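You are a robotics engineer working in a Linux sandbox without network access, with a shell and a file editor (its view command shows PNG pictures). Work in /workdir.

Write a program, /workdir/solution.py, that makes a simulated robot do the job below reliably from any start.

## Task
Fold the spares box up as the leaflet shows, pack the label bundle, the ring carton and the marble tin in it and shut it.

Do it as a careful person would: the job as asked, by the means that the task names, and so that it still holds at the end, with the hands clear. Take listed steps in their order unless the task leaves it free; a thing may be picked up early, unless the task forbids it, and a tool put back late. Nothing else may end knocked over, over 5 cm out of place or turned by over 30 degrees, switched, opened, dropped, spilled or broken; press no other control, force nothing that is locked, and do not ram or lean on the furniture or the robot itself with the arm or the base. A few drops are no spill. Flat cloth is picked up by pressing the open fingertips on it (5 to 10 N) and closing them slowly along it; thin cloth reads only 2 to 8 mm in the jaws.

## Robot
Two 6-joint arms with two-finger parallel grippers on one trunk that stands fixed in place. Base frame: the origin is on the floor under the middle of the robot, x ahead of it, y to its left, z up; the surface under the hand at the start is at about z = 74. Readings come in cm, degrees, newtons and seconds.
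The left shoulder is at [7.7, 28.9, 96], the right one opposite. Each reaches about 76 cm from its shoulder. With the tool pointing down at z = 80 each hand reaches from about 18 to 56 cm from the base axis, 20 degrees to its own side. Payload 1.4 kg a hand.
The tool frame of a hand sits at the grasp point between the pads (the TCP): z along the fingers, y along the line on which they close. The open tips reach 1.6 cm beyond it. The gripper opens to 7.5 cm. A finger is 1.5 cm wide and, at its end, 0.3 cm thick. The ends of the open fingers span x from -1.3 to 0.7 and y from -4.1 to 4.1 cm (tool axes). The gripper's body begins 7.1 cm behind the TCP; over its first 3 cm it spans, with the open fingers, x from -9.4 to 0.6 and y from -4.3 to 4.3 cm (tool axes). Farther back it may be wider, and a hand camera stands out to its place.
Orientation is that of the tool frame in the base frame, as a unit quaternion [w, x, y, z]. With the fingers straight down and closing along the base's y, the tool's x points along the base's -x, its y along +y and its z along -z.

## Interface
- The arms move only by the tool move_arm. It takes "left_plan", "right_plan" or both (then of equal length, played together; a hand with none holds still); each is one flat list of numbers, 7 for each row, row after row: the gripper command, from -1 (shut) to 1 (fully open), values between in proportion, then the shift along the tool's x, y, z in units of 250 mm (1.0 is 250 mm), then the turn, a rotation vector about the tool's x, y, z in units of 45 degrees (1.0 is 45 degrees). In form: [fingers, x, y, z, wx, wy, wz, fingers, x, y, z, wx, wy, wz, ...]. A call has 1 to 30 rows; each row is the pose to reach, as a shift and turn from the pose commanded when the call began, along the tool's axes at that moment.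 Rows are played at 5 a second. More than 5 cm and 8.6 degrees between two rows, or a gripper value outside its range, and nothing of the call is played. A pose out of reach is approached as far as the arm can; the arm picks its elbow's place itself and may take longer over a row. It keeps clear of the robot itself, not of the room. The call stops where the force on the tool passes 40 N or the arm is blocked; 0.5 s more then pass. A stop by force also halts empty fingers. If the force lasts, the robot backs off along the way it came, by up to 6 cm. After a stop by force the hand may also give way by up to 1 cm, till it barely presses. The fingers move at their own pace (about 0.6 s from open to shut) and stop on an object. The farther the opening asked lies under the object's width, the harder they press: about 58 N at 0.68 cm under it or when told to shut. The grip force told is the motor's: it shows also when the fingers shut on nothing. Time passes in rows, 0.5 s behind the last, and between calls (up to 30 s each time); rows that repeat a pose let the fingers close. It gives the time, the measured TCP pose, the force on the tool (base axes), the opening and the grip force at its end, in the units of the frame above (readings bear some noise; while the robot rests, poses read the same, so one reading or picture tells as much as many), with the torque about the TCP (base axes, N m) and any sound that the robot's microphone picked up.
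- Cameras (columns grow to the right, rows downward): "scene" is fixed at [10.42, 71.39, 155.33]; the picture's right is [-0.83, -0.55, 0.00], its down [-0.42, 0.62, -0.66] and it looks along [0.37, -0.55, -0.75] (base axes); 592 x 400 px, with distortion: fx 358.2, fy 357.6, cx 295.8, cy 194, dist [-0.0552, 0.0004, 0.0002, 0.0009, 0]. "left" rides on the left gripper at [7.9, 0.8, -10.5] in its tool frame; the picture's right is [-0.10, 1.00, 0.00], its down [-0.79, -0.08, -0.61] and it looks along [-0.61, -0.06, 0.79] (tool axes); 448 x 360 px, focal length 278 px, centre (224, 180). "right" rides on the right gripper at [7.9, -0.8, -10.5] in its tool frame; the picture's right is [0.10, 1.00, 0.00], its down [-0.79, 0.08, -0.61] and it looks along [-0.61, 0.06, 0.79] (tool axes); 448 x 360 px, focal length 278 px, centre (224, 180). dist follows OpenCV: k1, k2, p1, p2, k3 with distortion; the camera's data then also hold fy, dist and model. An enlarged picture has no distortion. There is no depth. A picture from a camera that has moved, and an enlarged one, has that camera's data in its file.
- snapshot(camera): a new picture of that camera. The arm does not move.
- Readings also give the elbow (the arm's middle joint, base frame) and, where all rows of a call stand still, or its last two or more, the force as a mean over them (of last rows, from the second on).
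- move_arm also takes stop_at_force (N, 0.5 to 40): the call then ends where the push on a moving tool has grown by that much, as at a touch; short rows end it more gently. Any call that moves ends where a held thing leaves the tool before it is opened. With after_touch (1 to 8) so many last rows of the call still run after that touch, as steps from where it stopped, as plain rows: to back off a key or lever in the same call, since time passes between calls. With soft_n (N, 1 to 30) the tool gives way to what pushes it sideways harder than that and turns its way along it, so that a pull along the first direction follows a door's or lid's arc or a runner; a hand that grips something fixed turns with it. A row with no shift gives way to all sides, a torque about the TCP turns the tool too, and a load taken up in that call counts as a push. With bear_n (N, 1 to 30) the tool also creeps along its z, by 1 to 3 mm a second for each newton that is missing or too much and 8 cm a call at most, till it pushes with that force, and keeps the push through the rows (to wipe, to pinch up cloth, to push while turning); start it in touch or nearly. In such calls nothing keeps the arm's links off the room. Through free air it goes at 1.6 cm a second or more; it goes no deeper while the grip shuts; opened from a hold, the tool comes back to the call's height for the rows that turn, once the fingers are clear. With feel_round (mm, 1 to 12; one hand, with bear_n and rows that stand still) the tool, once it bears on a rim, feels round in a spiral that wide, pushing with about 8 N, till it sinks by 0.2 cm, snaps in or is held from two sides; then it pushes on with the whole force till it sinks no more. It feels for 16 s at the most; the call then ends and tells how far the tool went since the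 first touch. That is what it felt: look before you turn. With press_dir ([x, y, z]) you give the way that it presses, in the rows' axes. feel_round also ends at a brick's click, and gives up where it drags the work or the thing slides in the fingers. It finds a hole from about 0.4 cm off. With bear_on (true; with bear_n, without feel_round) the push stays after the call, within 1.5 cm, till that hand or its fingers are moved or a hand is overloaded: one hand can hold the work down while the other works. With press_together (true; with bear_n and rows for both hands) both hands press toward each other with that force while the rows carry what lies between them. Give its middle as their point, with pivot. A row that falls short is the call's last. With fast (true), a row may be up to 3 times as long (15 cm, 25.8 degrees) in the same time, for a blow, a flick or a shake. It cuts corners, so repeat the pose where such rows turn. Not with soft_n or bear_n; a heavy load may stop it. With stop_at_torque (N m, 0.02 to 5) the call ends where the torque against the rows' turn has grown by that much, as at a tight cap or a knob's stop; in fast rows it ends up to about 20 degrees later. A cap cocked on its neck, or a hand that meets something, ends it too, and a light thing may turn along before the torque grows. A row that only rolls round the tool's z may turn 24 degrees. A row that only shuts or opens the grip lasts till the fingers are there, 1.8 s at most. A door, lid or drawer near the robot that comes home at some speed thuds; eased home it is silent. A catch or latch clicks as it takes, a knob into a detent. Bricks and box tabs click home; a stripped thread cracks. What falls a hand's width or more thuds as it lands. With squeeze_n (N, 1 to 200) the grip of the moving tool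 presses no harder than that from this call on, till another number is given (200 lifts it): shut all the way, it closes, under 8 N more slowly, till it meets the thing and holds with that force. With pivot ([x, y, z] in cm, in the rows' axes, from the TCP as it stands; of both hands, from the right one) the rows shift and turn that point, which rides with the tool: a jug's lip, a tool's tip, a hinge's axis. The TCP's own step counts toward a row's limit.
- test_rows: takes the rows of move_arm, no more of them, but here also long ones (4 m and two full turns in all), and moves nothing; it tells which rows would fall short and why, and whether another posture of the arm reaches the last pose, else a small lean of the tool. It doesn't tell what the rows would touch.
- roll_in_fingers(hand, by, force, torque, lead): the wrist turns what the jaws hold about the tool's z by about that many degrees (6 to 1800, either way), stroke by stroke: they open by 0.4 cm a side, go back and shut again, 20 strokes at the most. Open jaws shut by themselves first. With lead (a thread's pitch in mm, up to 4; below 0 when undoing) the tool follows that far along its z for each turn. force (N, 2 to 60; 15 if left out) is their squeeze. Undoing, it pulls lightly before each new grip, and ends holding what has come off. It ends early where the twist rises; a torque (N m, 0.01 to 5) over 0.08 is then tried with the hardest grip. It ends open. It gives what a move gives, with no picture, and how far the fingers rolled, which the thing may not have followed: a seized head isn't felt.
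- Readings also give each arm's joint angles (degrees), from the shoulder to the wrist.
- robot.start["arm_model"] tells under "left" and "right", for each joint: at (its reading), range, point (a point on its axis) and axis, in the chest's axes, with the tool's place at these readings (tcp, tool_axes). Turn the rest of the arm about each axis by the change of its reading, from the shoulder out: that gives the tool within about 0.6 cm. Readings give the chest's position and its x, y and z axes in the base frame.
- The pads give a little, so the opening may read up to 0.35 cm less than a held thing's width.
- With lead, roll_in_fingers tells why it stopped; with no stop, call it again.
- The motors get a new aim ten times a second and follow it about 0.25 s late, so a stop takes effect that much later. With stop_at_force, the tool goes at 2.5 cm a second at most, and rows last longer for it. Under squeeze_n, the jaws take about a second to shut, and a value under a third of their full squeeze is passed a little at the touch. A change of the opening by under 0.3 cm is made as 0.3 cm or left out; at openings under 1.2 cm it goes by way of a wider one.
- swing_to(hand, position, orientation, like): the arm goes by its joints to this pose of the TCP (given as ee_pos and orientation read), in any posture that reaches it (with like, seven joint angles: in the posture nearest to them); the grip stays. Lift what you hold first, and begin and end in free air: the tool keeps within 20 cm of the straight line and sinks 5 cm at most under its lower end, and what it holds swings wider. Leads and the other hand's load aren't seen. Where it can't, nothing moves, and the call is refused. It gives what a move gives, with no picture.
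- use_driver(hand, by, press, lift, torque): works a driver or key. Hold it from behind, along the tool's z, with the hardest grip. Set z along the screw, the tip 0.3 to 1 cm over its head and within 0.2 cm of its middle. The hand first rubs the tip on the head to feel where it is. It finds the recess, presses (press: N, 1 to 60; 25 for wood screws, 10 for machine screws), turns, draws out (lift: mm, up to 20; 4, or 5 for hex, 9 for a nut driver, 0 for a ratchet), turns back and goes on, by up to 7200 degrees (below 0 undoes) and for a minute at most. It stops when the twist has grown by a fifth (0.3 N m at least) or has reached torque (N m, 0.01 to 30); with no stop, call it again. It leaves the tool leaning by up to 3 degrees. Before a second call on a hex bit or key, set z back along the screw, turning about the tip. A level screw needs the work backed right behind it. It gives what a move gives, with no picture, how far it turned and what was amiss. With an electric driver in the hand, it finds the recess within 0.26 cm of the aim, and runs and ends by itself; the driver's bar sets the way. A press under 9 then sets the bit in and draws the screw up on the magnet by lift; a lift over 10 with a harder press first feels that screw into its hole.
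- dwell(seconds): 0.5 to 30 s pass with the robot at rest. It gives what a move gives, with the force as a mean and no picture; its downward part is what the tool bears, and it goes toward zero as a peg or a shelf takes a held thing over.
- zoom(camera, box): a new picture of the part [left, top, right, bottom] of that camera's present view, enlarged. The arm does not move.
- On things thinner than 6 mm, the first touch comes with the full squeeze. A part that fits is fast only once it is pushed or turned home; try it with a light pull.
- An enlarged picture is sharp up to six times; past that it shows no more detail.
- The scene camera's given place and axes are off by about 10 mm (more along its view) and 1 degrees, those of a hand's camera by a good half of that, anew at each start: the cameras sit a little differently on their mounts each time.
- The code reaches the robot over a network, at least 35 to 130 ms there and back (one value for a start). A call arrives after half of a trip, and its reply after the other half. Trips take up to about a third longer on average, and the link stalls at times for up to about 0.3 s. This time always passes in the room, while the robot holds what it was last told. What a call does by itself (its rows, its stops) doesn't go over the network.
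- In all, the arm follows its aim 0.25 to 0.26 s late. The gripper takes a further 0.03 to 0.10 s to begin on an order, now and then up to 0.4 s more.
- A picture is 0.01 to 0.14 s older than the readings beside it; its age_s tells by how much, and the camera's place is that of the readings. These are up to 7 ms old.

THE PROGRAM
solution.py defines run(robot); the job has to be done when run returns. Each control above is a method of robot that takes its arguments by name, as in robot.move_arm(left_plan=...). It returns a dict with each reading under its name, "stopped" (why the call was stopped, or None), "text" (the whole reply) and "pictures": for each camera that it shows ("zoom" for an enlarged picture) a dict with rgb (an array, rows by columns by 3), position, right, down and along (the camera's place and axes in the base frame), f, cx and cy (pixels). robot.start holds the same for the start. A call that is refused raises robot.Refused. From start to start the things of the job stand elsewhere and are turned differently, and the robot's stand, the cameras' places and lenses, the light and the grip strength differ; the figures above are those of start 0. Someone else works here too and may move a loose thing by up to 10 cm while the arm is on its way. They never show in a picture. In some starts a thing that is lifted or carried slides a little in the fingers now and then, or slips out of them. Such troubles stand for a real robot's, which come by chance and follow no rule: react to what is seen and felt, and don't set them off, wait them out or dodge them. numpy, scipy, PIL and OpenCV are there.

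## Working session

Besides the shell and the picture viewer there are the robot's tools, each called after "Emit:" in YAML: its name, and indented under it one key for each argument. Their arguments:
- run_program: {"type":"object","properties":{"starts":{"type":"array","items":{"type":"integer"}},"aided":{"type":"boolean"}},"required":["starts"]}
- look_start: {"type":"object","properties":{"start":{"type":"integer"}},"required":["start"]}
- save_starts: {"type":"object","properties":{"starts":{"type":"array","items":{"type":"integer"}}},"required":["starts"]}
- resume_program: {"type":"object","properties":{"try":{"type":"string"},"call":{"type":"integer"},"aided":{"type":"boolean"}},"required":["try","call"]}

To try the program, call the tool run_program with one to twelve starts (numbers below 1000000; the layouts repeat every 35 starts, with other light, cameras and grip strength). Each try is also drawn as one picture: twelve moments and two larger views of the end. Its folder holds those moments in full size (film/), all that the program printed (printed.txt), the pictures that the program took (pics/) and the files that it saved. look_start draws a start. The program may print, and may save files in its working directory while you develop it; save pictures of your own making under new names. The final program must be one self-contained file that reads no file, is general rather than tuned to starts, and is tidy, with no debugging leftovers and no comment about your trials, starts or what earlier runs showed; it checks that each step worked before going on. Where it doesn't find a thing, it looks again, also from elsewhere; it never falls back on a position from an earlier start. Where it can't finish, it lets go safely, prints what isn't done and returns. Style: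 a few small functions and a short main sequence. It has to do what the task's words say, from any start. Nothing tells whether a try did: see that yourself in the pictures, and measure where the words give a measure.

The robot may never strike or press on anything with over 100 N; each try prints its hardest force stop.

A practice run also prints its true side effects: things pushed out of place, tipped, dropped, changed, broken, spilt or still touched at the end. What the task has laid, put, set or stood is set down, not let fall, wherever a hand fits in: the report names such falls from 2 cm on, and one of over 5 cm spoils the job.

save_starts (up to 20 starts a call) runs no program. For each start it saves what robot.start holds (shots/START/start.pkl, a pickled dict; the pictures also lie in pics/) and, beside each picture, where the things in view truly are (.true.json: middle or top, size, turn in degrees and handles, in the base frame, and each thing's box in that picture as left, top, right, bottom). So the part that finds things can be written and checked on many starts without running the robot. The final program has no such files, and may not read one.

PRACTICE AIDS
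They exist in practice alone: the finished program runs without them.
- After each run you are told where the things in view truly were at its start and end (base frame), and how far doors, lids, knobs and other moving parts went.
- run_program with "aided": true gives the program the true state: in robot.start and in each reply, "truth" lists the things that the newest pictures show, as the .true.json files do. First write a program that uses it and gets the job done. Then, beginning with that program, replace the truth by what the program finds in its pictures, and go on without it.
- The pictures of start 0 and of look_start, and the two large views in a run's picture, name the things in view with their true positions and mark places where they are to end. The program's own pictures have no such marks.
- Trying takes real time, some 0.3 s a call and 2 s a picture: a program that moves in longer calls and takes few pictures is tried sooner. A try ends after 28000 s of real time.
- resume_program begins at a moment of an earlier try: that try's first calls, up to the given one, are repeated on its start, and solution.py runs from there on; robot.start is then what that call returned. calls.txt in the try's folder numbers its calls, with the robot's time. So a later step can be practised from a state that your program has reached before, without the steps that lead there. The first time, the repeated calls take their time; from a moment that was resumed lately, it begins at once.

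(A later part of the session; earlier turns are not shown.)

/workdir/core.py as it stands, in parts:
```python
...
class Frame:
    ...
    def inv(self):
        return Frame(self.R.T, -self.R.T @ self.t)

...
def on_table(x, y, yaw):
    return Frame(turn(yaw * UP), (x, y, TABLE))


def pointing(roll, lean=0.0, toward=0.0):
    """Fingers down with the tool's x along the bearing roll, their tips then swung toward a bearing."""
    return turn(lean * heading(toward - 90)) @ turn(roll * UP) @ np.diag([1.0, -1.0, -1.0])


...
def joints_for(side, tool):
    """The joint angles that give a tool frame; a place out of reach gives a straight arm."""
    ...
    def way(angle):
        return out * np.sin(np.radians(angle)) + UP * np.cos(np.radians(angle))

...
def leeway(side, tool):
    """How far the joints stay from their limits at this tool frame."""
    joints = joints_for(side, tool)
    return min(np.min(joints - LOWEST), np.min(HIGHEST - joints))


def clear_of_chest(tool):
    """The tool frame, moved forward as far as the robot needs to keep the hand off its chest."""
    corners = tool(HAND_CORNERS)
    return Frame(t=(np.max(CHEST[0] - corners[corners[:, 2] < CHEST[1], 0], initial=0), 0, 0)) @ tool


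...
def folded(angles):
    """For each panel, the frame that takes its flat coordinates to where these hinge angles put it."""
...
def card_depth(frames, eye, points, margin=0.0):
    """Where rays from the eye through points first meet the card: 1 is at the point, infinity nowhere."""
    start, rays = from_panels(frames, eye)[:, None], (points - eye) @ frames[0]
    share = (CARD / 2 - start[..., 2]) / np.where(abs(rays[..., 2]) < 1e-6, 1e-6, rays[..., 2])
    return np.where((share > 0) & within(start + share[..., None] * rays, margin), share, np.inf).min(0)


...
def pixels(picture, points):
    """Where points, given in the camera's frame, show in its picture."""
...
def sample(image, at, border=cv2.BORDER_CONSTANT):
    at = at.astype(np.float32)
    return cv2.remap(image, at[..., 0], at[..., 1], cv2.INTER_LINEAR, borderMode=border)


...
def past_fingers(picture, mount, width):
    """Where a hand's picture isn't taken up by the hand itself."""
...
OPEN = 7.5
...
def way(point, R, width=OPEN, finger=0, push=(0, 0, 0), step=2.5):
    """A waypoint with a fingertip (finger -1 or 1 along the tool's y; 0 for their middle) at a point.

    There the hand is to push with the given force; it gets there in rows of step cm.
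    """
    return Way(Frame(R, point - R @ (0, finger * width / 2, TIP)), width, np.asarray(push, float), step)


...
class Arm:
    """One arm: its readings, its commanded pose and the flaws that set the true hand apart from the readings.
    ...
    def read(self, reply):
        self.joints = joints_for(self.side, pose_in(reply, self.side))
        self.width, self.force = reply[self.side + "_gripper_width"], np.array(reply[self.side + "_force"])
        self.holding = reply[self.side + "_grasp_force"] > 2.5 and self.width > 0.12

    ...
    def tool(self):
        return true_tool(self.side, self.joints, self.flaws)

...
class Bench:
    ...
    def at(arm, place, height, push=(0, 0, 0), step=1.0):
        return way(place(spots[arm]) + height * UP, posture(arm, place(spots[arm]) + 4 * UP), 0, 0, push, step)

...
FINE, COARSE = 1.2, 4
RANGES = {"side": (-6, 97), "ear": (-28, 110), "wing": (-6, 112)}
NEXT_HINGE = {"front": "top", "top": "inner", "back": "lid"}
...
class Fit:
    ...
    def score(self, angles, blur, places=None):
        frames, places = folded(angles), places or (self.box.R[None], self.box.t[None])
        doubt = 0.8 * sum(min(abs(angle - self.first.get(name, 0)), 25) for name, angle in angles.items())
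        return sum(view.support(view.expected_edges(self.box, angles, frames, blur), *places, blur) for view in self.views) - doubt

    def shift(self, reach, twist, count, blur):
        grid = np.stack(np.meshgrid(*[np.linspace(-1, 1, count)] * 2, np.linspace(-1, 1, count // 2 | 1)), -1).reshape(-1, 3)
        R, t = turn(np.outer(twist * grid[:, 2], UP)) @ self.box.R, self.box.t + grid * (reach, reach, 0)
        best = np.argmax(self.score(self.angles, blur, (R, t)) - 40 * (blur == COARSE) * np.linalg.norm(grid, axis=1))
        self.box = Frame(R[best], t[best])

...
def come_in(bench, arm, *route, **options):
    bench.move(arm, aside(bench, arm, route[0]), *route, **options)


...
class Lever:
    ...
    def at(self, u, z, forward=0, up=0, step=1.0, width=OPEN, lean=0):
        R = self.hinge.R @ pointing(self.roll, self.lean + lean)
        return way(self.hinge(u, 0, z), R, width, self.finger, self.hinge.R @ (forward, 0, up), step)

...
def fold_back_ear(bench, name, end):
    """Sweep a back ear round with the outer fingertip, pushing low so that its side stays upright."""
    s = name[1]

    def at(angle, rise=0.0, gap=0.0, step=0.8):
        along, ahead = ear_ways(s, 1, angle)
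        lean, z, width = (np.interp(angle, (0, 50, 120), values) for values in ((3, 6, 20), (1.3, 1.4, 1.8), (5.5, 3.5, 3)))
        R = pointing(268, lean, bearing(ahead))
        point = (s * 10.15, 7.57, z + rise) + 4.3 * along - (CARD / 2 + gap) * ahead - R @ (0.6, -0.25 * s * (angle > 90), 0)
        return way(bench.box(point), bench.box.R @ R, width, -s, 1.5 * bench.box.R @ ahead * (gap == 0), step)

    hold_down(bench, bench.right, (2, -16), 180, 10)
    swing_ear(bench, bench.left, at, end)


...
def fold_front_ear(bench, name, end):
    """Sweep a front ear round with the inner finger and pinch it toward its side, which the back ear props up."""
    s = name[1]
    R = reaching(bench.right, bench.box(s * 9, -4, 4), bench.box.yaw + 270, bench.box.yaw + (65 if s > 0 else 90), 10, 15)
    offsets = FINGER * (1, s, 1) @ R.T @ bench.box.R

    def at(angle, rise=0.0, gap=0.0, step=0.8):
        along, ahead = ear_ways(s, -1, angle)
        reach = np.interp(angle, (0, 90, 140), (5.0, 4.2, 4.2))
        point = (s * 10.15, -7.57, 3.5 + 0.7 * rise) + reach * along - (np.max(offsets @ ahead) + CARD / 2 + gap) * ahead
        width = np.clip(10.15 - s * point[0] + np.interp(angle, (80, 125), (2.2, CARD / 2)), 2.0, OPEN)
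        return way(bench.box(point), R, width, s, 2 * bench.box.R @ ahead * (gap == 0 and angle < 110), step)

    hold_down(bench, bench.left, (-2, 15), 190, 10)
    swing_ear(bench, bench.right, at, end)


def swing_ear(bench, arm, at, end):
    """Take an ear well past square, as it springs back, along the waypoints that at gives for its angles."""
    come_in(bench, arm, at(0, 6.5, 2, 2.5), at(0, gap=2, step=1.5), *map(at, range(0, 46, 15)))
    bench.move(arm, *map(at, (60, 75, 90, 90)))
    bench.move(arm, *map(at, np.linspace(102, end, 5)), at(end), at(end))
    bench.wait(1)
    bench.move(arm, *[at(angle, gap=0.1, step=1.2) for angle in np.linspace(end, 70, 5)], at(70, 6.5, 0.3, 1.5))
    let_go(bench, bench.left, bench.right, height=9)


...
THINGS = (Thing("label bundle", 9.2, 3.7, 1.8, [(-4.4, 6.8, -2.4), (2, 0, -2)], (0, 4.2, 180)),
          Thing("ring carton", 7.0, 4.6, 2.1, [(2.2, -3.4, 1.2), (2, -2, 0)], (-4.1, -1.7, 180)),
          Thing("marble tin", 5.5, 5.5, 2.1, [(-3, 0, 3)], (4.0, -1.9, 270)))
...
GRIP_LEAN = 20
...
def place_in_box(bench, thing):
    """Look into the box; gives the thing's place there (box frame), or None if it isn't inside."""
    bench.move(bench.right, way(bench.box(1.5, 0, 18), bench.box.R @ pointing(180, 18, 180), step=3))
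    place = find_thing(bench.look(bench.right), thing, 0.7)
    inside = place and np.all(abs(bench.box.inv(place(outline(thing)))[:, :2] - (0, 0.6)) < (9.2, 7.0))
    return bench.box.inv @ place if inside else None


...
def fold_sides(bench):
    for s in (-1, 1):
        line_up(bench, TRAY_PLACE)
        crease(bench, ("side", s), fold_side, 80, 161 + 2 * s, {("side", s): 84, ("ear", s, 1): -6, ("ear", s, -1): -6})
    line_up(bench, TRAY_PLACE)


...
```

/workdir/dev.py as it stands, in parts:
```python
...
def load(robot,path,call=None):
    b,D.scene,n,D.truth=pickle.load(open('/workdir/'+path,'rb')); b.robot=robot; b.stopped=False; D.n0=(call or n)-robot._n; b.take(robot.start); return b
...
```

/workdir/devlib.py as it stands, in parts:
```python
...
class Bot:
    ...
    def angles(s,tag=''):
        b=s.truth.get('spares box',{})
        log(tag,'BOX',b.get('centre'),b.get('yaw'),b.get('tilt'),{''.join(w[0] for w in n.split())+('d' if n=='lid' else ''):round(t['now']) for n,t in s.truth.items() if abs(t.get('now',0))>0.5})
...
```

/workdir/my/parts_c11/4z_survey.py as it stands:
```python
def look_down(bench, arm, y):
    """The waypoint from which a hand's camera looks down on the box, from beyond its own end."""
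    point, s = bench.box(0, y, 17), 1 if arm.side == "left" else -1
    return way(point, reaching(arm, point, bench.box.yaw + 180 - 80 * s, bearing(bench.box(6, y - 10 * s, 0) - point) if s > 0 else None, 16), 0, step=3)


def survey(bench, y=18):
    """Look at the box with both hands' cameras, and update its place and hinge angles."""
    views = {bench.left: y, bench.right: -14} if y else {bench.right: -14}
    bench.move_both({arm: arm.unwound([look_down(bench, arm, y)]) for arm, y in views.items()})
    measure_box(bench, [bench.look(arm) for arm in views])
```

```bash
cd /workdir; cat dev.py; cat brief.sh last.sh build.sh; cat mock.py; ls runs | tail -20
```

```text
import sys,pickle,numpy as np,cv2,traceback,time
import core; from core import *
np.set_printoptions(precision=2,suppress=True,linewidth=200)
_log=open('log.txt','w')
def log(*a): print(*a,file=_log,flush=True)
def fm(v): return ','.join('%.1f'%x for x in v)
class D: truth={}; verbose=True; last=None; n0=0
def short(n): return ''.join(w[0] for w in n.split())+('d' if n=='lid' else '')
def tru(r):
    T={t['name'].replace('spares box ',''):t for t in r.get('truth',[])}
    if T: D.now=T; D.truth.update(T)
def angs():
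    x=D.now.get('spares box'); s=f"[{fm(x['centre'][:2])} {x['yaw']:g}{' T%g'%x['tilt'] if x['tilt'] else ''}] " if x else ''
    ch=[]
    for n,t in D.now.items():
        if 'now' in t and abs(t['now']-D.shown.get(n,0))>0.9: ch.append(short(n)+'=%.0f'%t['now']); D.shown[n]=t['now']
    if s==D.shown.get(0): s=''
    elif s: D.shown[0]=s
    return s+' '.join(ch)
D.shown={}; D.now={}
_take=Bench.take; _mb=Bench.move_both; _pic=Bench.picture; _wait=Bench.wait
def ideal(a):
    j=joints_for(a.side,a.goal.tool); return j-bent(j,a.flaws)
def take(b,r):
    tru(r); D.last=r; _take(b,r)
    for l in r['text'].split('\n'):
        if any(w in l.lower() for w in ('click','thud','sound','crack','heard')): log('SOUND',l[:150])
    if MOCK:
        for a in (b.left,b.right): a.joints=ideal(a)
    return r
def caller():
    f=sys._getframe(2)
    while f.f_code.co_name=='move': f=f.f_back
    return f.f_code.co_name[:9]
def mb(b,routes,**k):
    try: told=_mb(b,routes,**k)
    except Stuck as e: log('STUCK',str(e)[:200],[l[-110:] for l in D.last['text'].split('\n') if 'short' in l]); why(b,routes); raise
    if D.verbose and b.box is not None and caller() not in ('survey','park'):
        log(D.n0+b.robot._n,caller(),*[f"{a.side[0]} {fm(b.box.inv(a.tip()))} e{fm(b.box.R.T@(a.tip()-a.goal.tool(0,0,TIP)))} F{','.join('%.0f'%v for v in b.box.R.T@a.force)} w{a.width:.1f}" for a in routes],angs())
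    return told
D.rows={}; _plan=Arm.plan
def plan(a,rows): D.rows[a.side]=rows; return _plan(a,rows)
Arm.plan=plan
def why(b,routes):
    import re,coll; m=re.search(r'\(row (\d+): the arm would meet',D.last['text'])
    if not m: return
    P={a.side:(D.rows[a.side][int(m.group(1))-1] if a in routes else D.rows[a.side][-1])[0] for a in (b.left,b.right)}
    log('model gap',coll.dist(*[coll.parts(h,P[h].t,P[h].R,7.5) for h in P]),*[h[0]+' '+fm(P[h].t)+' j'+fm(joints_for(h,P[h])) for h in P])
def pic(b,c):
    r=b.robot.snapshot(camera=c); tru(r); p=r['pictures'][c]
    D.pics.append(dict(cam=c,pic=p,camera=getattr(b,c).camera if c!='scene' else None,box=b.box,angles=dict(b.angles),truth=dict(D.now),n=D.n0+b.robot._n,hands={a.side:(a.tool,a.width) for a in (b.left,b.right)}))
    x=angs()
    if x and D.verbose: log('  pic',x)
    return p
def wait(b,s):
    r=_wait(b,s)
    if D.verbose: log('wait',angs())
    return r
D.pics=[]
Bench.take=take; Bench.move_both=mb; Bench.picture=pic; Bench.wait=wait
def see(b,tag='',c=(0,0,3),r=20):
    p=D.scene; Y=stated_camera(p).inv(b.box(*c)); u,v=pixels(p,Y); w=p['f']*r/Y[2]
    x=b.robot.zoom(camera='scene',box=[int(max(0,u-w)),int(max(0,v-w*.67)),int(min(592,u+w)),int(min(400,v+w*.67))]); tru(x)
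    if not MOCK: D.pics.append(dict(cam='zoom',pic=x['pictures']['zoom'],box=b.box,angles=dict(b.angles),truth=dict(D.truth),n=D.n0+b.robot._n,hands={a.side:(a.tool,a.width) for a in (b.left,b.right)}))
    log('see',tag,angs())
def state(tag=''): log(tag,{short(n):round(t['now']) for n,t in D.truth.items() if abs(t.get('now',0))>.9})
def save(b,tag):
    r=b.robot; b.robot=None; n=D.n0+r._n; pickle.dump((b,D.scene,n,D.truth),open(f'ck_{tag}.pkl','wb')); b.robot=r; log('CK',tag,n)
def load(robot,path,call=None):
    b,D.scene,n,D.truth=pickle.load(open('/workdir/'+path,'rb')); b.robot=robot; b.stopped=False; D.n0=(call or n)-robot._n; b.take(robot.start); return b
def fresh(robot):
    D.scene=robot.start['pictures']['scene']; tru(robot.start); D.n0=-robot._n; return Bench(robot)
def truebox(b):
    t=D.truth['spares box']; return on_table(*t['centre'][:2],t['yaw'])
def guard(f):
    def run(robot):
        try: f(robot)
        except Exception: log(*[f'{f.name}:{f.lineno}' for f in traceback.extract_tb(sys.exc_info()[2])][1:],repr(sys.exc_info()[1])[:200])
        pickle.dump(D.pics,open('pics.pkl','wb'))
    return run
def mockup(b):
    import os
    b.box=on_table(float(os.environ.get('XC',37.5)),float(os.environ.get('YC',15)),0); park(b,b.left,b.right)
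    if not os.environ.get('FF'): core.STIFFNESS[:]=1e9
MOCK=sys.argv[0].endswith('mock.py')

NAMES={'front wall':'front','wall top':'top','inner wall':'inner','back wall':'back','lid':'lid'}
def tname(n):
    w=n.split(); sg=-1 if 'left' in w else 1
    if 'side' in w: return ('side',sg)
    if 'ear' in w: return ('ear',sg,-1 if 'front' in w else 1)
    if 'wing' in w: return ('wing',sg)
    if 'flap' in w: return 'flap'
    return NAMES.get(n)
def tangles(T=None): return {tname(n):t['now'] for n,t in (T or D.truth).items() if 'now' in t and tname(n)}
def cheat(b,tag=''):
    if MOCK: return
    see(b,tag)
    if not hasattr(b,'off'): b.off=b.box@truebox(b).inv; log('off',fm(b.box.t-truebox(b).t),b.box.yaw-truebox(b).yaw)
    b.box=b.off@truebox(b); b.angles=tangles()

def measure_cheat(b,pics):
    if MOCK: return
    for p in D.pics[-len(pics):]: p['survey']=True
    v=D.verbose; D.verbose=False; x=b.robot.zoom(camera='scene',box=[0,0,592,400]) if False else None
    if not hasattr(b,'off'): b.off=b.box@truebox(b).inv; log('off',fm(b.box.t-truebox(b).t),b.box.yaw-truebox(b).yaw)
    b.box=b.off@truebox(b); b.angles=tangles(); D.now=dict(D.truth); D.verbose=v
    for p,q in zip(D.pics[-len(pics):],pics): p['true']=(b.box,dict(b.angles)); p['pic']=q
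    D.shown=dict(D.seen); log(D.n0+b.robot._n,'survey',angs()); D.seen=dict(D.shown)
D.seen={}

def auto(robot,pattern):
    import glob
    def gap(p):
        b=pickle.load(open(p,'rb'))[0]
        return sum(np.abs(a.joints-joints_for(a.side,pose_in(robot.start,a.side))).sum() for a in (b.left,b.right))
    ps=sorted(glob.glob('/workdir/runs/'+pattern)); p=min(ps,key=gap); log('loaded',p[14:],'%.2f'%gap(p))
    b=load(robot,p[9:]); D.now=dict(D.truth); angs(); D.seen=dict(D.shown); return b

_ft=core.find_thing
def ft(p,t,tol):
    f=_ft(p,t,tol); x=D.now.get(t.name)
    log('  find',t.name[:5],fm([*f.t[:2],f.yaw]) if f else None,'true',fm([*x['centre'],x['yaw'],x['tilt']]) if x else None); return f
core.find_thing=ft
_fp=core.free_place
def fp(*a):
    f=_fp(*a); log('  target',fm(f.t[:2])); return f
core.free_place=fp

_measure=core.measure_box
def nm(k): return k if isinstance(k,str) else k[0][0]+''.join('-+'[v>0] for v in k[1:])
def measure_log(b,pics,expected):
    if MOCK: return
    prior=(b.box,dict(b.angles)); f=_measure(b,pics,expected)
    for p,q in zip(D.pics[-len(pics):],pics): p['pic']=q; p['fit']=(b.box,dict(b.angles)); p['expected']=expected; p['locked']=b.locked
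    if 'spares box' not in D.truth:
        log(D.n0+b.robot._n,'survey m%.0f'%f.merit,fm([*b.box.t[:2],b.box.yaw]),*['%s=%.0f'%(nm(k),v) for k,v in b.angles.items() if k in expected or abs(v-prior[1].get(k,0))>6]); return f
    if not hasattr(b,'off'): b.off=b.box@truebox(b).inv; log('off',fm(b.box.t-truebox(b).t),b.box.yaw-truebox(b).yaw)
    tb=b.off@truebox(b); ta=tangles(); t=D.truth['spares box']
    for p in D.pics[-len(pics):]: p['true']=(tb,ta)
    e=np.r_[tb.inv(b.box.t)[:2],b.box.yaw-tb.yaw]
    log(D.n0+b.robot._n,'survey m%.0f'%f.merit,fm([*b.box.t[:2],b.box.yaw]),*(['ERR',fm(e)] if max(abs(e)/(.6,.6,1.8))>1 else []),*(['T%g'%t['tilt']] if t['tilt'] else []),
        *['%s=%.0f(%+.0f)'%(nm(k),v,b.angles.get(k,0)-v) for k,v in ta.items() if (k in expected and not(k[0]=='ear' and v<0)) or abs(b.angles.get(k,0)-v)>8 or abs(v-D.prev.get(k,0))>15]); D.prev=ta
    return f
D.prev={}
core.measure_box=measure_log
_tried=core.tried
def tried_log(b,step,*a):
    ok=_tried(b,step,*a)
    if not ok: log('NOTE broken off')
    return ok
core.tried=tried_log
def steps(b,first='set_up',last='shut_box'):
    names=[f.__name__ for f in STEPS.values()]
    for n in names[names.index(first):names.index(last)+1]:
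        D.verbose=n!='set_up'; getattr(core,n)(b); save(b,n)
# brief.sh N: key lines of the last N runs
for d in $(ls -d /workdir/runs/* | tail -${1:-1}); do echo "== $d"; grep -E "survey m|STUCK|SOUND|CK|Stuck|Error|^off|^ \{|NOTE|target" $d/log.txt | cut -c1-${2:-150} | sed 's/ survey//' | tr '\n' '|'; echo; cat $d/printed.txt | cut -c1-130; done
d=$(ls -d /workdir/runs/* | tail -1); cat $d/log.txt
if [ -n "$1" ]; then python3 /workdir/mont.py $1 $2 $(ls $d/pics/*.png | grep -v '/000_' | tail -n ${3:-12}); fi
cd /workdir; cat parts/*.py > core.py
"""kinematic stand-in for the robot: checks reach, row sizes, hand-hand, hand-chest and hand-table clearance"""
import sys,pickle,json,os,glob,importlib.util,numpy as np
from scipy.spatial.transform import Rotation as Rot
sys.path.insert(0,'/workdir')
from kin import *; import coll
class Refused(Exception): pass
class Mock:
    Refused=Refused
    def __init__(s,n,start=None):
        s.start=start or pickle.load(open(f'/workdir/shots/{n}/start.pkl','rb')); s.pics=pickle.load(open(f'/workdir/shots/{n}/start.pkl','rb'))['pictures']
        T={}
        for f in glob.glob(f'/workdir/shots/{n}/pics/*.true.json'):
            t=json.load(open(f)); T.update({x['name']:x for x in (t if isinstance(t,list) else t['things'])})
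        s.start['truth']=list(T.values()); s._n=0; s.P={}; s.w={}
        for h in BASE:
            q=s.start[h+'_orientation']; s.P[h]=(np.array(s.start[h+'_ee_pos']),Rot.from_quat([*q[1:],q[0]]).as_matrix()); s.w[h]=s.start[h+'_gripper_width']
    def reply(s):
        r={k:v for k,v in s.start.items()}; r['text']=''; r['stopped']=None
        for h in BASE:
            q=Rot.from_matrix(s.P[h][1]).as_quat(); r[h+'_ee_pos']=list(s.P[h][0]); r[h+'_orientation']=[q[3],*q[:3]]; r[h+'_gripper_width']=s.w[h]
        return r
    def move_arm(s,left_plan=None,right_plan=None,**kw):
        s._n+=1; pl={h:np.reshape(v,(-1,7)) for h,v in (('left',left_plan),('right',right_plan)) if v is not None}
        P0=dict(s.P); bad={}
        def note(k,v,*a):
            if k not in bad or v<bad[k][0]: bad[k]=(round(float(v),1),*a)
        n=len(next(iter(pl.values())))
        for i in range(n):
            for h,v in pl.items():
                p0,R0=P0[h]; p=p0+R0@v[i,1:4]*25; R=R0@Rot.from_rotvec(v[i,4:]*np.pi/4).as_matrix()
                if np.linalg.norm(p-s.P[h][0])>5.001 or np.degrees(Rot.from_matrix(s.P[h][1].T@R).magnitude())>8.6: note('STEP '+h,-1,i)
                s.P[h]=(p,R); s.w[h]=(v[i,0]+1)*3.75
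                m=margin(h,p,R)
                if m<2: note('limit '+h,m,i,np.round(p,0),None if ik(h,p,R) is None else ik(h,p,R).round())
            if i%2 and i<n-1: continue
            A={h:coll.parts(h,*s.P[h],s.w[h]) for h in BASE}
            d=coll.dist(A['left'],A['right'],bool(os.environ.get('FF')))
            if d[0]<float(os.environ.get("GAP",1.2)): note('hands',d[0],i,*d[1:])
            for h in pl:
                for k,X in A[h].items():
                    if k[0]!='f' or k=='fore':
                        if X[:,2].min()<75.5 and not os.environ.get("FF"): note('table '+h,X[:,2].min()-74,i,k)
                    Y=X[(abs(X[:,1])<42)&(X[:,2]>83)&(X[:,2]<93)]
                    if len(Y) and Y[:,0].min()<16.2 and k!='fore': note('chest '+h,Y[:,0].min(),i,k,Y[Y[:,0].argmin()].round())
        for k,v in bad.items(): print('call',s._n,k,*v)
        return s.reply()
    def snapshot(s,camera): s._n+=1; r=s.reply(); r['pictures']={camera:s.pics[camera]}; return r
    def zoom(s,camera,box): return s.snapshot(camera)
    def dwell(s,seconds): s._n+=1; return s.reply()
if __name__=='__main__':
    os.makedirs('/workdir/tmp',exist_ok=True); os.chdir('/workdir/tmp')
    for n in sys.argv[1:]:
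        sp=importlib.util.spec_from_file_location('solution','/workdir/solution.py'); m=importlib.util.module_from_spec(sp); sp.loader.exec_module(m)
        r=Mock(int(n)); m.run(r); print('start',n,'calls',r._n)
100_start4
101_start12
102_start12
103_start12
104_start12
105_start12
106_start12
107_start12
108_start12
109_start1
109_start10
109_start11
109_start2
110_start1
110_start10
110_start2
111_start2
112_start1
113_start0
113_start2
```

```bash
cd /workdir; cat runs/113_start0/log.txt | cut -c1-170 | tail -110; cat runs/113_start0/printed.txt
```

```text
  find marbl 29.5,-28.5,-15.0 true 30.0,-28.0,75.0,-134.0,0.0
  find ring  None true 43.5,-22.5,75.0,95.0,0.0
  find ring  44.3,-23.1,97.6 true 43.5,-22.5,75.0,95.0,0.0
  find label None true 62.3,-26.2,74.9,152.0,0.0
  find label 62.6,-27.2,147.8 true 62.3,-26.2,74.9,152.0,0.0
off -0.1,0.1,0.0 0.03254625605855832
94 survey m775 38.2,14.4,3.0
CK set_up 94
96 come_in l 5.1,2.3,0.0 e-0.9,-0.2,-0.3 F1,0,18 w0.0 
97 come_in r -12.1,-4.8,3.5 e-0.1,-0.3,-0.3 F0,1,1 w5.0 
98 meet_edge r -13.0,-5.0,-0.2 e-0.2,-0.5,-0.7 F0,0,3 w7.5 
99 meet_edge r -11.7,-4.7,-0.2 e0.8,-0.2,0.2 F-8,-6,2 w7.5 
100 meet_edge r -11.5,-4.8,-0.2 e0.2,-0.3,0.5 F-13,-6,4 w7.5 
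101 pry r -10.3,-5.7,0.9 e1.0,-1.2,-0.5 F-9,-2,-4 w7.5 [39.1,14.1 6] ls=11
102 pry r -8.7,-6.6,2.5 e0.9,-2.1,0.0 F-10,-4,-2 w7.5 [39.8,13.9 9] ls=30
103 pry r -7.7,-6.6,3.7 e0.5,-2.1,0.4 F-12,-6,5 w7.5 ls=50
104 pry r -11.5,-4.6,2.2 e-0.1,-0.1,-0.2 F2,5,-1 w7.5 ls=22
105 fold r -6.5,-4.3,5.1 e1.0,0.2,0.6 F-5,-4,-1 w3.1 ls=95
106 fold r -5.3,-4.4,4.5 e0.1,0.1,0.2 F-2,1,4 w3.1 ls=113
107 fold r -4.0,-4.2,3.5 e-0.0,0.3,0.4 F-3,3,8 w2.8 ls=138 lfe=-6 lbe=-6
108 fold r -3.9,-4.1,3.0 e-0.2,0.4,0.8 F-4,2,13 w2.5 ls=145 lfe=-22 lbe=-22
109 fold r -3.8,-4.1,2.8 e-0.1,0.4,0.6 F-3,2,13 w2.5 ls=148 lfe=-32 lbe=-32
wait ls=150 lfe=-41 lbe=-41
111 fold r -7.6,-4.6,4.5 e-0.1,-0.1,-0.0 F-1,-1,-1 w2.9 ls=88 lfe=-18 lbe=-18
112 let_go l 6.5,12.9,9.7 e-0.1,0.1,0.1 F2,1,-1 w0.0 r -8.4,-17.0,9.3 e-0.2,-0.3,-0.1 F3,2,0 w2.9 [39.9,13.9 9] ls=85
115 survey m606 39.7,14.2,8.7 s-=85(+0) e-+=-18(+3) e--=-18(+3)
116 slide l -0.5,24.0,-0.1 e-0.5,0.0,-0.1 F1,-0,8 w0.0 r -0.6,-12.3,-0.1 e-0.6,-0.3,-0.1 F1,1,9 w0.0 
117 slide l 1.4,24.9,-0.1 e-0.2,0.0,-0.0 F-6,-3,8 w0.0 r -3.7,-10.7,0.0 e0.2,0.0,0.1 F7,2,6 w0.0 [38.9,14.7 4] 
118 slide l 1.3,25.0,7.8 e-0.1,0.0,-0.1 F0,0,-2 w0.0 r -3.4,-10.9,7.9 e0.2,-0.2,-0.2 F-0,0,-1 w0.0 
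119 let_go l -0.4,24.0,9.4 e-0.1,-0.0,0.0 F0,-0,-2 w0.0 r 0.6,-17.4,9.7 e0.2,-0.4,0.3 F4,3,-0 w0.0 
122 survey m638 38.8,14.8,3.3
123 come_in r -5.4,0.2,0.1 e-0.9,-0.8,-0.2 F-7,-3,26 w0.0 
125 come_in l 11.7,2.8,3.6 e-0.3,-0.2,-0.3 F-0,1,1 w5.0 [39.0,14.7 4] 
126 meet_edge l 12.6,3.0,0.2 e-0.3,0.0,-0.3 F0,-1,5 w7.4 
127 meet_edge l 11.8,2.7,0.3 e-0.2,-0.3,0.1 F7,-2,4 w7.5 
128 meet_edge l 11.5,2.8,0.2 e-0.3,-0.2,0.3 F9,-1,6 w7.5 
129 pry l 11.1,2.8,1.2 e-0.1,-0.2,-0.6 F12,-2,-3 w7.5 rs=9
130 pry l 10.7,2.8,2.3 e0.3,-0.2,-0.6 F11,-0,-3 w7.5 rs=23
131 pry l 3.2,3.6,3.7 e-6.6,0.6,-0.0 F1,-1,0 w7.5 rs=12
132 pry l 3.7,3.1,4.9 e-0.3,0.1,-0.1 F4,-2,-1 w7.5 
133 pry l 12.6,3.2,2.8 e-0.0,0.2,-0.3 F-6,0,1 w7.5 
134 meet_edge l 12.3,3.1,0.3 e-0.2,0.1,-0.3 F1,1,6 w7.4 
135 meet_edge l 11.4,2.9,0.4 e-0.4,-0.1,0.1 F7,0,2 w7.5 
136 meet_edge l 10.9,3.0,0.3 e-0.4,-0.0,0.3 F11,-1,3 w7.5 [39.0,14.8 4] 
137 pry l 10.4,3.0,1.8 e-0.3,-0.0,-0.1 F12,-0,-1 w7.5 rs=29
138 pry l 9.6,3.0,2.9 e-0.3,-0.0,-0.0 F11,0,2 w7.5 rs=44
139 pry l 6.6,3.1,3.3 e-2.4,0.1,-0.5 F7,-0,2 w7.5 rs=79
140 pry l 8.0,3.1,4.2 e0.5,0.1,-0.8 F6,-1,-3 w7.5 rs=69
141 pry l 11.0,2.8,2.6 e-0.8,-0.2,-0.1 F-6,1,1 w7.5 rs=22
142 fold l 7.4,3.1,3.8 e-0.5,0.1,-0.8 F7,-1,-3 w3.0 rs=105
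143 fold l 6.0,3.1,3.7 e0.3,0.1,-0.5 F2,1,0 w3.0 rs=124
144 fold l 5.3,3.1,3.1 e1.0,0.1,0.1 F-0,3,7 w2.7 rs=138 rbe=-5 rfe=-5
145 fold l 5.2,3.1,2.7 e1.1,0.1,0.5 F1,2,12 w2.4 rs=143 rbe=-16 rfe=-17
146 fold l 5.2,3.2,2.4 e1.1,0.2,0.5 F5,2,14 w2.1 rs=147 rbe=-28 rfe=-28
147 fold l 5.0,3.2,2.2 e1.0,0.2,0.3 F5,2,14 w2.1 rs=150 rbe=-38 rfe=-38
wait rs=159 rbe=-71 rfe=-71
149 fold l 7.7,3.1,4.5 e-0.1,0.1,-0.0 F5,-1,-0 w3.0 rs=102 rbe=-34 rfe=-34
150 let_go l 5.9,13.9,9.2 e0.1,0.2,-0.2 F5,0,-1 w3.0 r -6.0,-16.5,9.6 e0.1,-0.3,0.0 F1,3,-0 w0.0 [38.6,14.8 4] rs=89
153 survey m475 38.3,15.2,3.3 e++=-34(+6) s+=89(+0) e+-=-34(+6)
CK fold_sides 153
154 come_in r 1.6,-16.1,-0.3 e-0.4,-0.1,-0.5 F3,1,13 w4.9 
156 come_in l -5.1,11.1,1.6 e0.3,-0.1,0.2 F-3,1,1 w3.7 lbe=51
157 swing_ear l -4.5,8.0,1.5 e-0.3,-0.2,0.0 F-3,1,2 w3.4 lbe=90
158 swing_ear l -7.8,3.9,1.1 e-0.4,-0.0,-0.0 F-0,0,-1 w3.1 lbe=159 ls=76
wait 
160 swing_ear l -4.5,10.0,8.0 e0.1,0.0,-0.1 F-0,-0,-2 w3.4 lbe=88
161 let_go l -4.5,14.0,9.4 e-0.3,-0.0,-0.1 F3,0,-1 w3.4 r 1.3,-17.0,9.1 e-0.1,0.1,-0.3 F5,4,1 w5.0 
164 survey m648 38.5,15.2,3.3 e-+=88(-2)
165 come_in r 1.6,-16.3,-0.3 e-0.4,-0.3,-0.6 F0,-1,12 w5.0 
167 come_in l 4.4,10.9,1.2 e-1.0,-0.5,-0.3 F4,1,-1 w3.7 rs=82
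168 swing_ear l 4.1,7.7,1.4 e-0.2,-0.6,-0.1 F4,0,-2 w3.4 
169 swing_ear l 8.2,3.9,1.6 e0.8,-0.2,0.4 F-1,-1,0 w3.1 
wait 
171 swing_ear l 4.6,10.1,8.0 e0.0,-0.0,-0.0 F-0,-1,-2 w3.4 
172 let_go l 4.7,13.6,9.4 e-0.1,0.2,0.0 F3,-1,-2 w3.4 r 1.4,-17.0,9.1 e-0.1,0.1,-0.3 F5,4,0 w5.0 
175 survey m696 38.3,15.2,3.3
176 come_in r 1.5,-16.1,-0.3 e-0.5,-0.1,-0.6 F-3,-3,11 w5.0 
178 come_in l 4.2,10.8,1.2 e-1.2,-0.5,-0.3 F3,1,-0 w3.7 
179 swing_ear l 4.1,7.7,1.4 e-0.2,-0.6,-0.0 F2,1,-0 w3.4 
180 swing_ear l 8.3,3.9,1.7 e1.0,-0.1,0.5 F-3,1,-1 w3.1 
wait 
182 swing_ear l 4.6,10.3,7.8 e0.0,0.2,-0.2 F-0,-1,-2 w3.4 
183 let_go l 4.4,13.7,9.1 e-0.5,0.2,-0.3 F1,1,-1 w3.4 r 1.5,-16.8,9.2 e0.1,0.4,-0.2 F5,3,1 w5.0 
186 survey m755 38.5,15.4,4.3
187 come_in r 1.5,-16.3,-0.3 e-0.5,-0.3,-0.5 F-3,-3,12 w5.0 
189 come_in l 4.4,10.9,1.3 e-1.0,-0.4,-0.2 F3,1,-2 w3.7 
190 swing_ear l 4.1,7.8,1.5 e-0.1,-0.5,0.1 F4,1,-2 w3.4 
191 swing_ear l 8.3,3.8,1.6 e0.9,-0.3,0.5 F-2,1,0 w3.1 
wait 
193 swing_ear l 4.5,10.1,8.0 e-0.1,0.0,-0.1 F1,-0,-1 w3.4 
194 let_go l 4.5,13.4,9.2 e-0.3,0.0,-0.2 F1,-0,-1 w3.4 r 1.7,-16.8,9.0 e0.3,0.4,-0.4 F6,4,0 w5.0 
197 survey m680 38.5,15.5,3.3
198 come_in r 1.6,-16.3,-0.3 e-0.4,-0.3,-0.5 F0,-2,13 w5.0 
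200 come_in l 4.3,11.0,1.2 e-1.1,-0.4,-0.3 F4,1,-2 w3.7 
201 swing_ear l 4.1,7.8,1.4 e-0.2,-0.5,-0.0 F3,0,-1 w3.4 
202 swing_ear l 8.2,3.8,1.7 e0.9,-0.3,0.6 F-2,2,1 w3.1 rs=82
wait 
204 swing_ear l 4.7,10.0,7.9 e0.1,-0.1,-0.1 F1,0,-2 w3.4 
205 let_go l 4.9,13.6,9.5 e-0.0,0.2,0.1 F3,1,-1 w3.4 r 1.6,-16.8,9.0 e0.1,0.3,-0.4 F6,4,1 w5.0 
208 survey m710 38.5,15.3,3.3
run:5 steps:156 fold_ears:1511 crease:1465 achieve:1450 Stuck("couldn't fold the ear")
```

```bash
cd /workdir; for d in runs/098* runs/109* runs/113* runs/108*; do echo $d $(stat -c '%w %y' $d/log.txt | awk '{print substr($2,1,8), substr($5,1,8)}') $(wc -l < $d/calls.txt); done; ls runs/113_start0; tail -3 runs/113_start0/calls.txt | cut -c1-200; nproc; free -g | head -2
```

```text
runs/098_start0 03:12:10 03:24:42 270
runs/098_start1 03:12:10 03:25:08 283
runs/098_start2 03:12:10 03:25:23 287
runs/098_start4 03:12:10 03:24:01 260
runs/098_start6 03:12:28 03:24:33 258
runs/098_start7 03:12:27 03:14:05 58
runs/109_start1 06:41:18 06:41:27 7
runs/109_start10 06:41:18 06:41:35 17
runs/109_start11 06:41:18 06:41:29 7
runs/109_start2 06:41:18 06:41:27 7
runs/113_start0 06:49:35 06:56:41 208
runs/113_start2 06:49:35 06:55:02 190
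runs/108_start12 04:15:50 04:17:32 356
calls.txt
ck_fold_sides.pkl
ck_set_up.pkl
film
film.png
log.txt
pics
pics.pkl
printed.txt
solution.py
206 455.3 s move_arm
207 455.3 s snapshot
208 455.4 s snapshot
2
               total        used        free      shared  buff/cache   available
Mem:               3           0           3           0           0           3
```

```bash
cd /workdir; python3 - <<'E'
import re
def sub(f,a,b,n=1):
    s=open(f).read(); assert s.count(a)>=1,(f,a); open(f,'w').write(s.replace(a,b))
sub('parts/4z_survey.py','"ear": (-28, 110)','"ear": (-45, 110)')
sub('parts/4z_survey.py','''        best = np.argmax(self.score(self.angles, blur, (R, t)) - 40 * (blur == COARSE) * np.linalg.norm(grid, axis=1))
''','''        parts = np.array_split(np.arange(len(grid)), len(grid) // 2000 + 1)
        scores = np.concatenate([self.score(self.angles, blur, (R[part], t[part])) for part in parts])
        best = np.argmax(scores - 40 * (blur == COARSE) * np.linalg.norm(grid, axis=1))
''')
sub('parts/8_job.py','''80, 161 + 2 * s, {("side", s): 84, ("ear", s, 1): -6, ("ear", s, -1): -6})''','''80, 157 - 2 * s, {("ear", s, 1): -15, ("ear", s, -1): -15, ("side", s): 84})''')
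sub('parts/5_fold.py','swing_ear(bench, bench.left, at, end)','swing_ear(bench, bench.left, at, bench.angles.get(name, 0), end)')
sub('parts/5_fold.py','swing_ear(bench, bench.right, at, end)','swing_ear(bench, bench.right, at, bench.angles.get(name, 0), end)')
sub('parts/5_fold.py','def swing_ear(bench, arm, at, end):','def swing_ear(bench, arm, at, start, end):')
sub('parts/5_fold.py','''    come_in(bench, arm, at(0, 6.5, 2, 2.5), at(0, gap=2, step=1.5), *map(at, range(0, 46, 15)))
''','''    start = min(start, 0)
    come_in(bench, arm, at(start, 6.5, 2, 2.5), at(start, gap=2, step=1.5), *map(at, np.linspace(start, 45, 5)))
''')
sub('parts/7_pack.py','way(bench.box(1.5, 0, 18), bench.box.R @ pointing(180, 18, 180), step=3)','way(bench.box(0, 1, 14), bench.box.R @ pointing(270, 25, 270), step=3)')
E
sh build.sh; python3 - <<'E'
import sys; sys.path.insert(0,'/workdir')
from core import *
np.set_printoptions(precision=1,suppress=True)
for bx in (on_table(36,1,-4),on_table(38.5,5,4),on_table(37.2,3,0)):
    w=way(bx(0,1,14),bx.R@pointing(270,25,270)); print(joints_for('right',w.tool),leeway('right',w.tool))
    for th in THINGS:
        x,y,roll=th.spot; R=bx.R@pointing(roll,GRIP_LEAN,roll+180)
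        print('  ',th.name,[ (round(leeway('right',way(bx(x,y,z),R).tool)), round(clear_of_chest(way(bx(x,y,z),R).tool).t[0]-way(bx(x,y,z),R).tool.t[0],1)) for z in (0.3,7.5,9.3)])
E
```

```text
[ 54.7  76.   13.8 112.  -12.7 -28.8] -23.963616707320412
   label bundle [(54, np.float64(0.0)), (42, np.float64(0.0)), (39, np.float64(0.0))]
   ring carton [(64, np.float64(0.0)), (52, np.float64(0.0)), (48, np.float64(0.0))]
   marble tin [(61, np.float64(0.0)), (48, np.float64(0.0)), (45, np.float64(0.0))]
[ 56.5  76.8  13.8 109.8 -14.9 -34.9] -21.759411548956948
   label bundle [(47, np.float64(0.0)), (37, np.float64(0.0)), (33, np.float64(0.0))]
   ring carton [(62, np.float64(0.0)), (49, np.float64(0.0)), (46, np.float64(0.0))]
   marble tin [(49, np.float64(0.0)), (37, np.float64(0.0)), (34, np.float64(0.0))]
[ 55.7  76.4  13.8 110.9 -13.8 -31.7] -22.901637520585084
   label bundle [(52, np.float64(0.0)), (40, np.float64(0.0)), (36, np.float64(0.0))]
   ring carton [(64, np.float64(0.0)), (51, np.float64(0.0)), (47, np.float64(0.0))]
   marble tin [(55, np.float64(0.0)), (43, np.float64(0.0)), (40, np.float64(0.0))]
```

```bash
cd /workdir; cat > t31.py <<'E'
import sys,pickle,itertools; sys.path.insert(0,'/workdir')
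from core import *
np.set_printoptions(precision=1,suppress=True)
st=pickle.load(open('shots/0/start.pkl','rb')); arm=Arm('right',st); pic=st['pictures']['right']
clear=past_fingers(pic,arm.mount,OPEN)
ang={**{('side',s):90 for s in(-1,1)},**{('ear',s,e):90 for s in(-1,1) for e in(-1,1)},'front':90,'top':88,'inner':92,'back':40,('wing',1):92,('wing',-1):92,'flap':55}
fr=folded(ang); P=np.array([(x,y,2.0) for x in np.linspace(-8,8,9) for y in np.linspace(-5.5,6.5,7)])
res=[]
for roll,lean,tw,x,y,z in itertools.product((180,210,240,270),(0,8,16),(0,),(-3,0,3,6),(-4,-1,2,5),(11,14,17)):
    ok=[]; 
    for bx in (on_table(36,1,-4),on_table(38.5,5,4)):
        t=way(bx(x,y,z),bx.R@pointing(roll,lean,roll)).tool; ok.append(leeway('right',t))
    if min(ok)<10: continue
    cam=bx.inv@t@arm.mount; px=pixels(pic,cam.inv(P))
    vis=(sample(clear,px[None])[0]>.9)&(card_depth(fr,cam.t,P)>.99)
    res.append((round(vis.mean(),2),round(min(ok)),roll,lean,x,y,z,cam.t))
res.sort(key=lambda r:(-r[0],-r[1]))
for r in res[:14]: print(*r)
E
python3 t31.py
```

```text
0.95 15 270 0 -3 -1 11 [-2.3 -8.9 23.1]
0.95 11 210 0 -3 -4 14 [-9.5 -8.6 26.1]
0.94 15 180 0 -3 -1 11 [-10.9  -1.7  23.1]
0.92 17 210 0 -3 -4 11 [-9.5 -8.6 23.1]
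0.9 14 270 0 -3 -4 14 [ -2.3 -11.9  26.1]
0.9 13 180 0 -3 -4 14 [-10.9  -4.7  26.1]
0.9 11 210 0 0 -4 11 [-6.5 -8.6 23.1]
0.9 11 240 0 -3 -4 14 [ -6.3 -11.3  26.1]
0.9 11 240 0 0 -4 11 [ -3.3 -11.3  23.1]
0.89 12 210 0 -3 -1 11 [-9.5 -5.6 23.1]
0.89 12 240 0 -3 -1 11 [-6.3 -8.3 23.1]
0.86 20 180 0 -3 -4 11 [-10.9  -4.7  23.1]
0.86 20 270 0 -3 -4 11 [ -2.3 -11.9  23.1]
0.84 18 240 0 -3 -4 11 [ -6.3 -11.3  23.1]
```

```bash
cd /workdir; sed -i 's/way(bench.box(0, 1, 14), bench.box.R @ pointing(270, 25, 270), step=3)/way(bench.box(-3, -2, 11), bench.box.R @ pointing(195), step=3)/' parts/7_pack.py; sh build.sh; python3 -c "import core"
```

```text
(no output)
```

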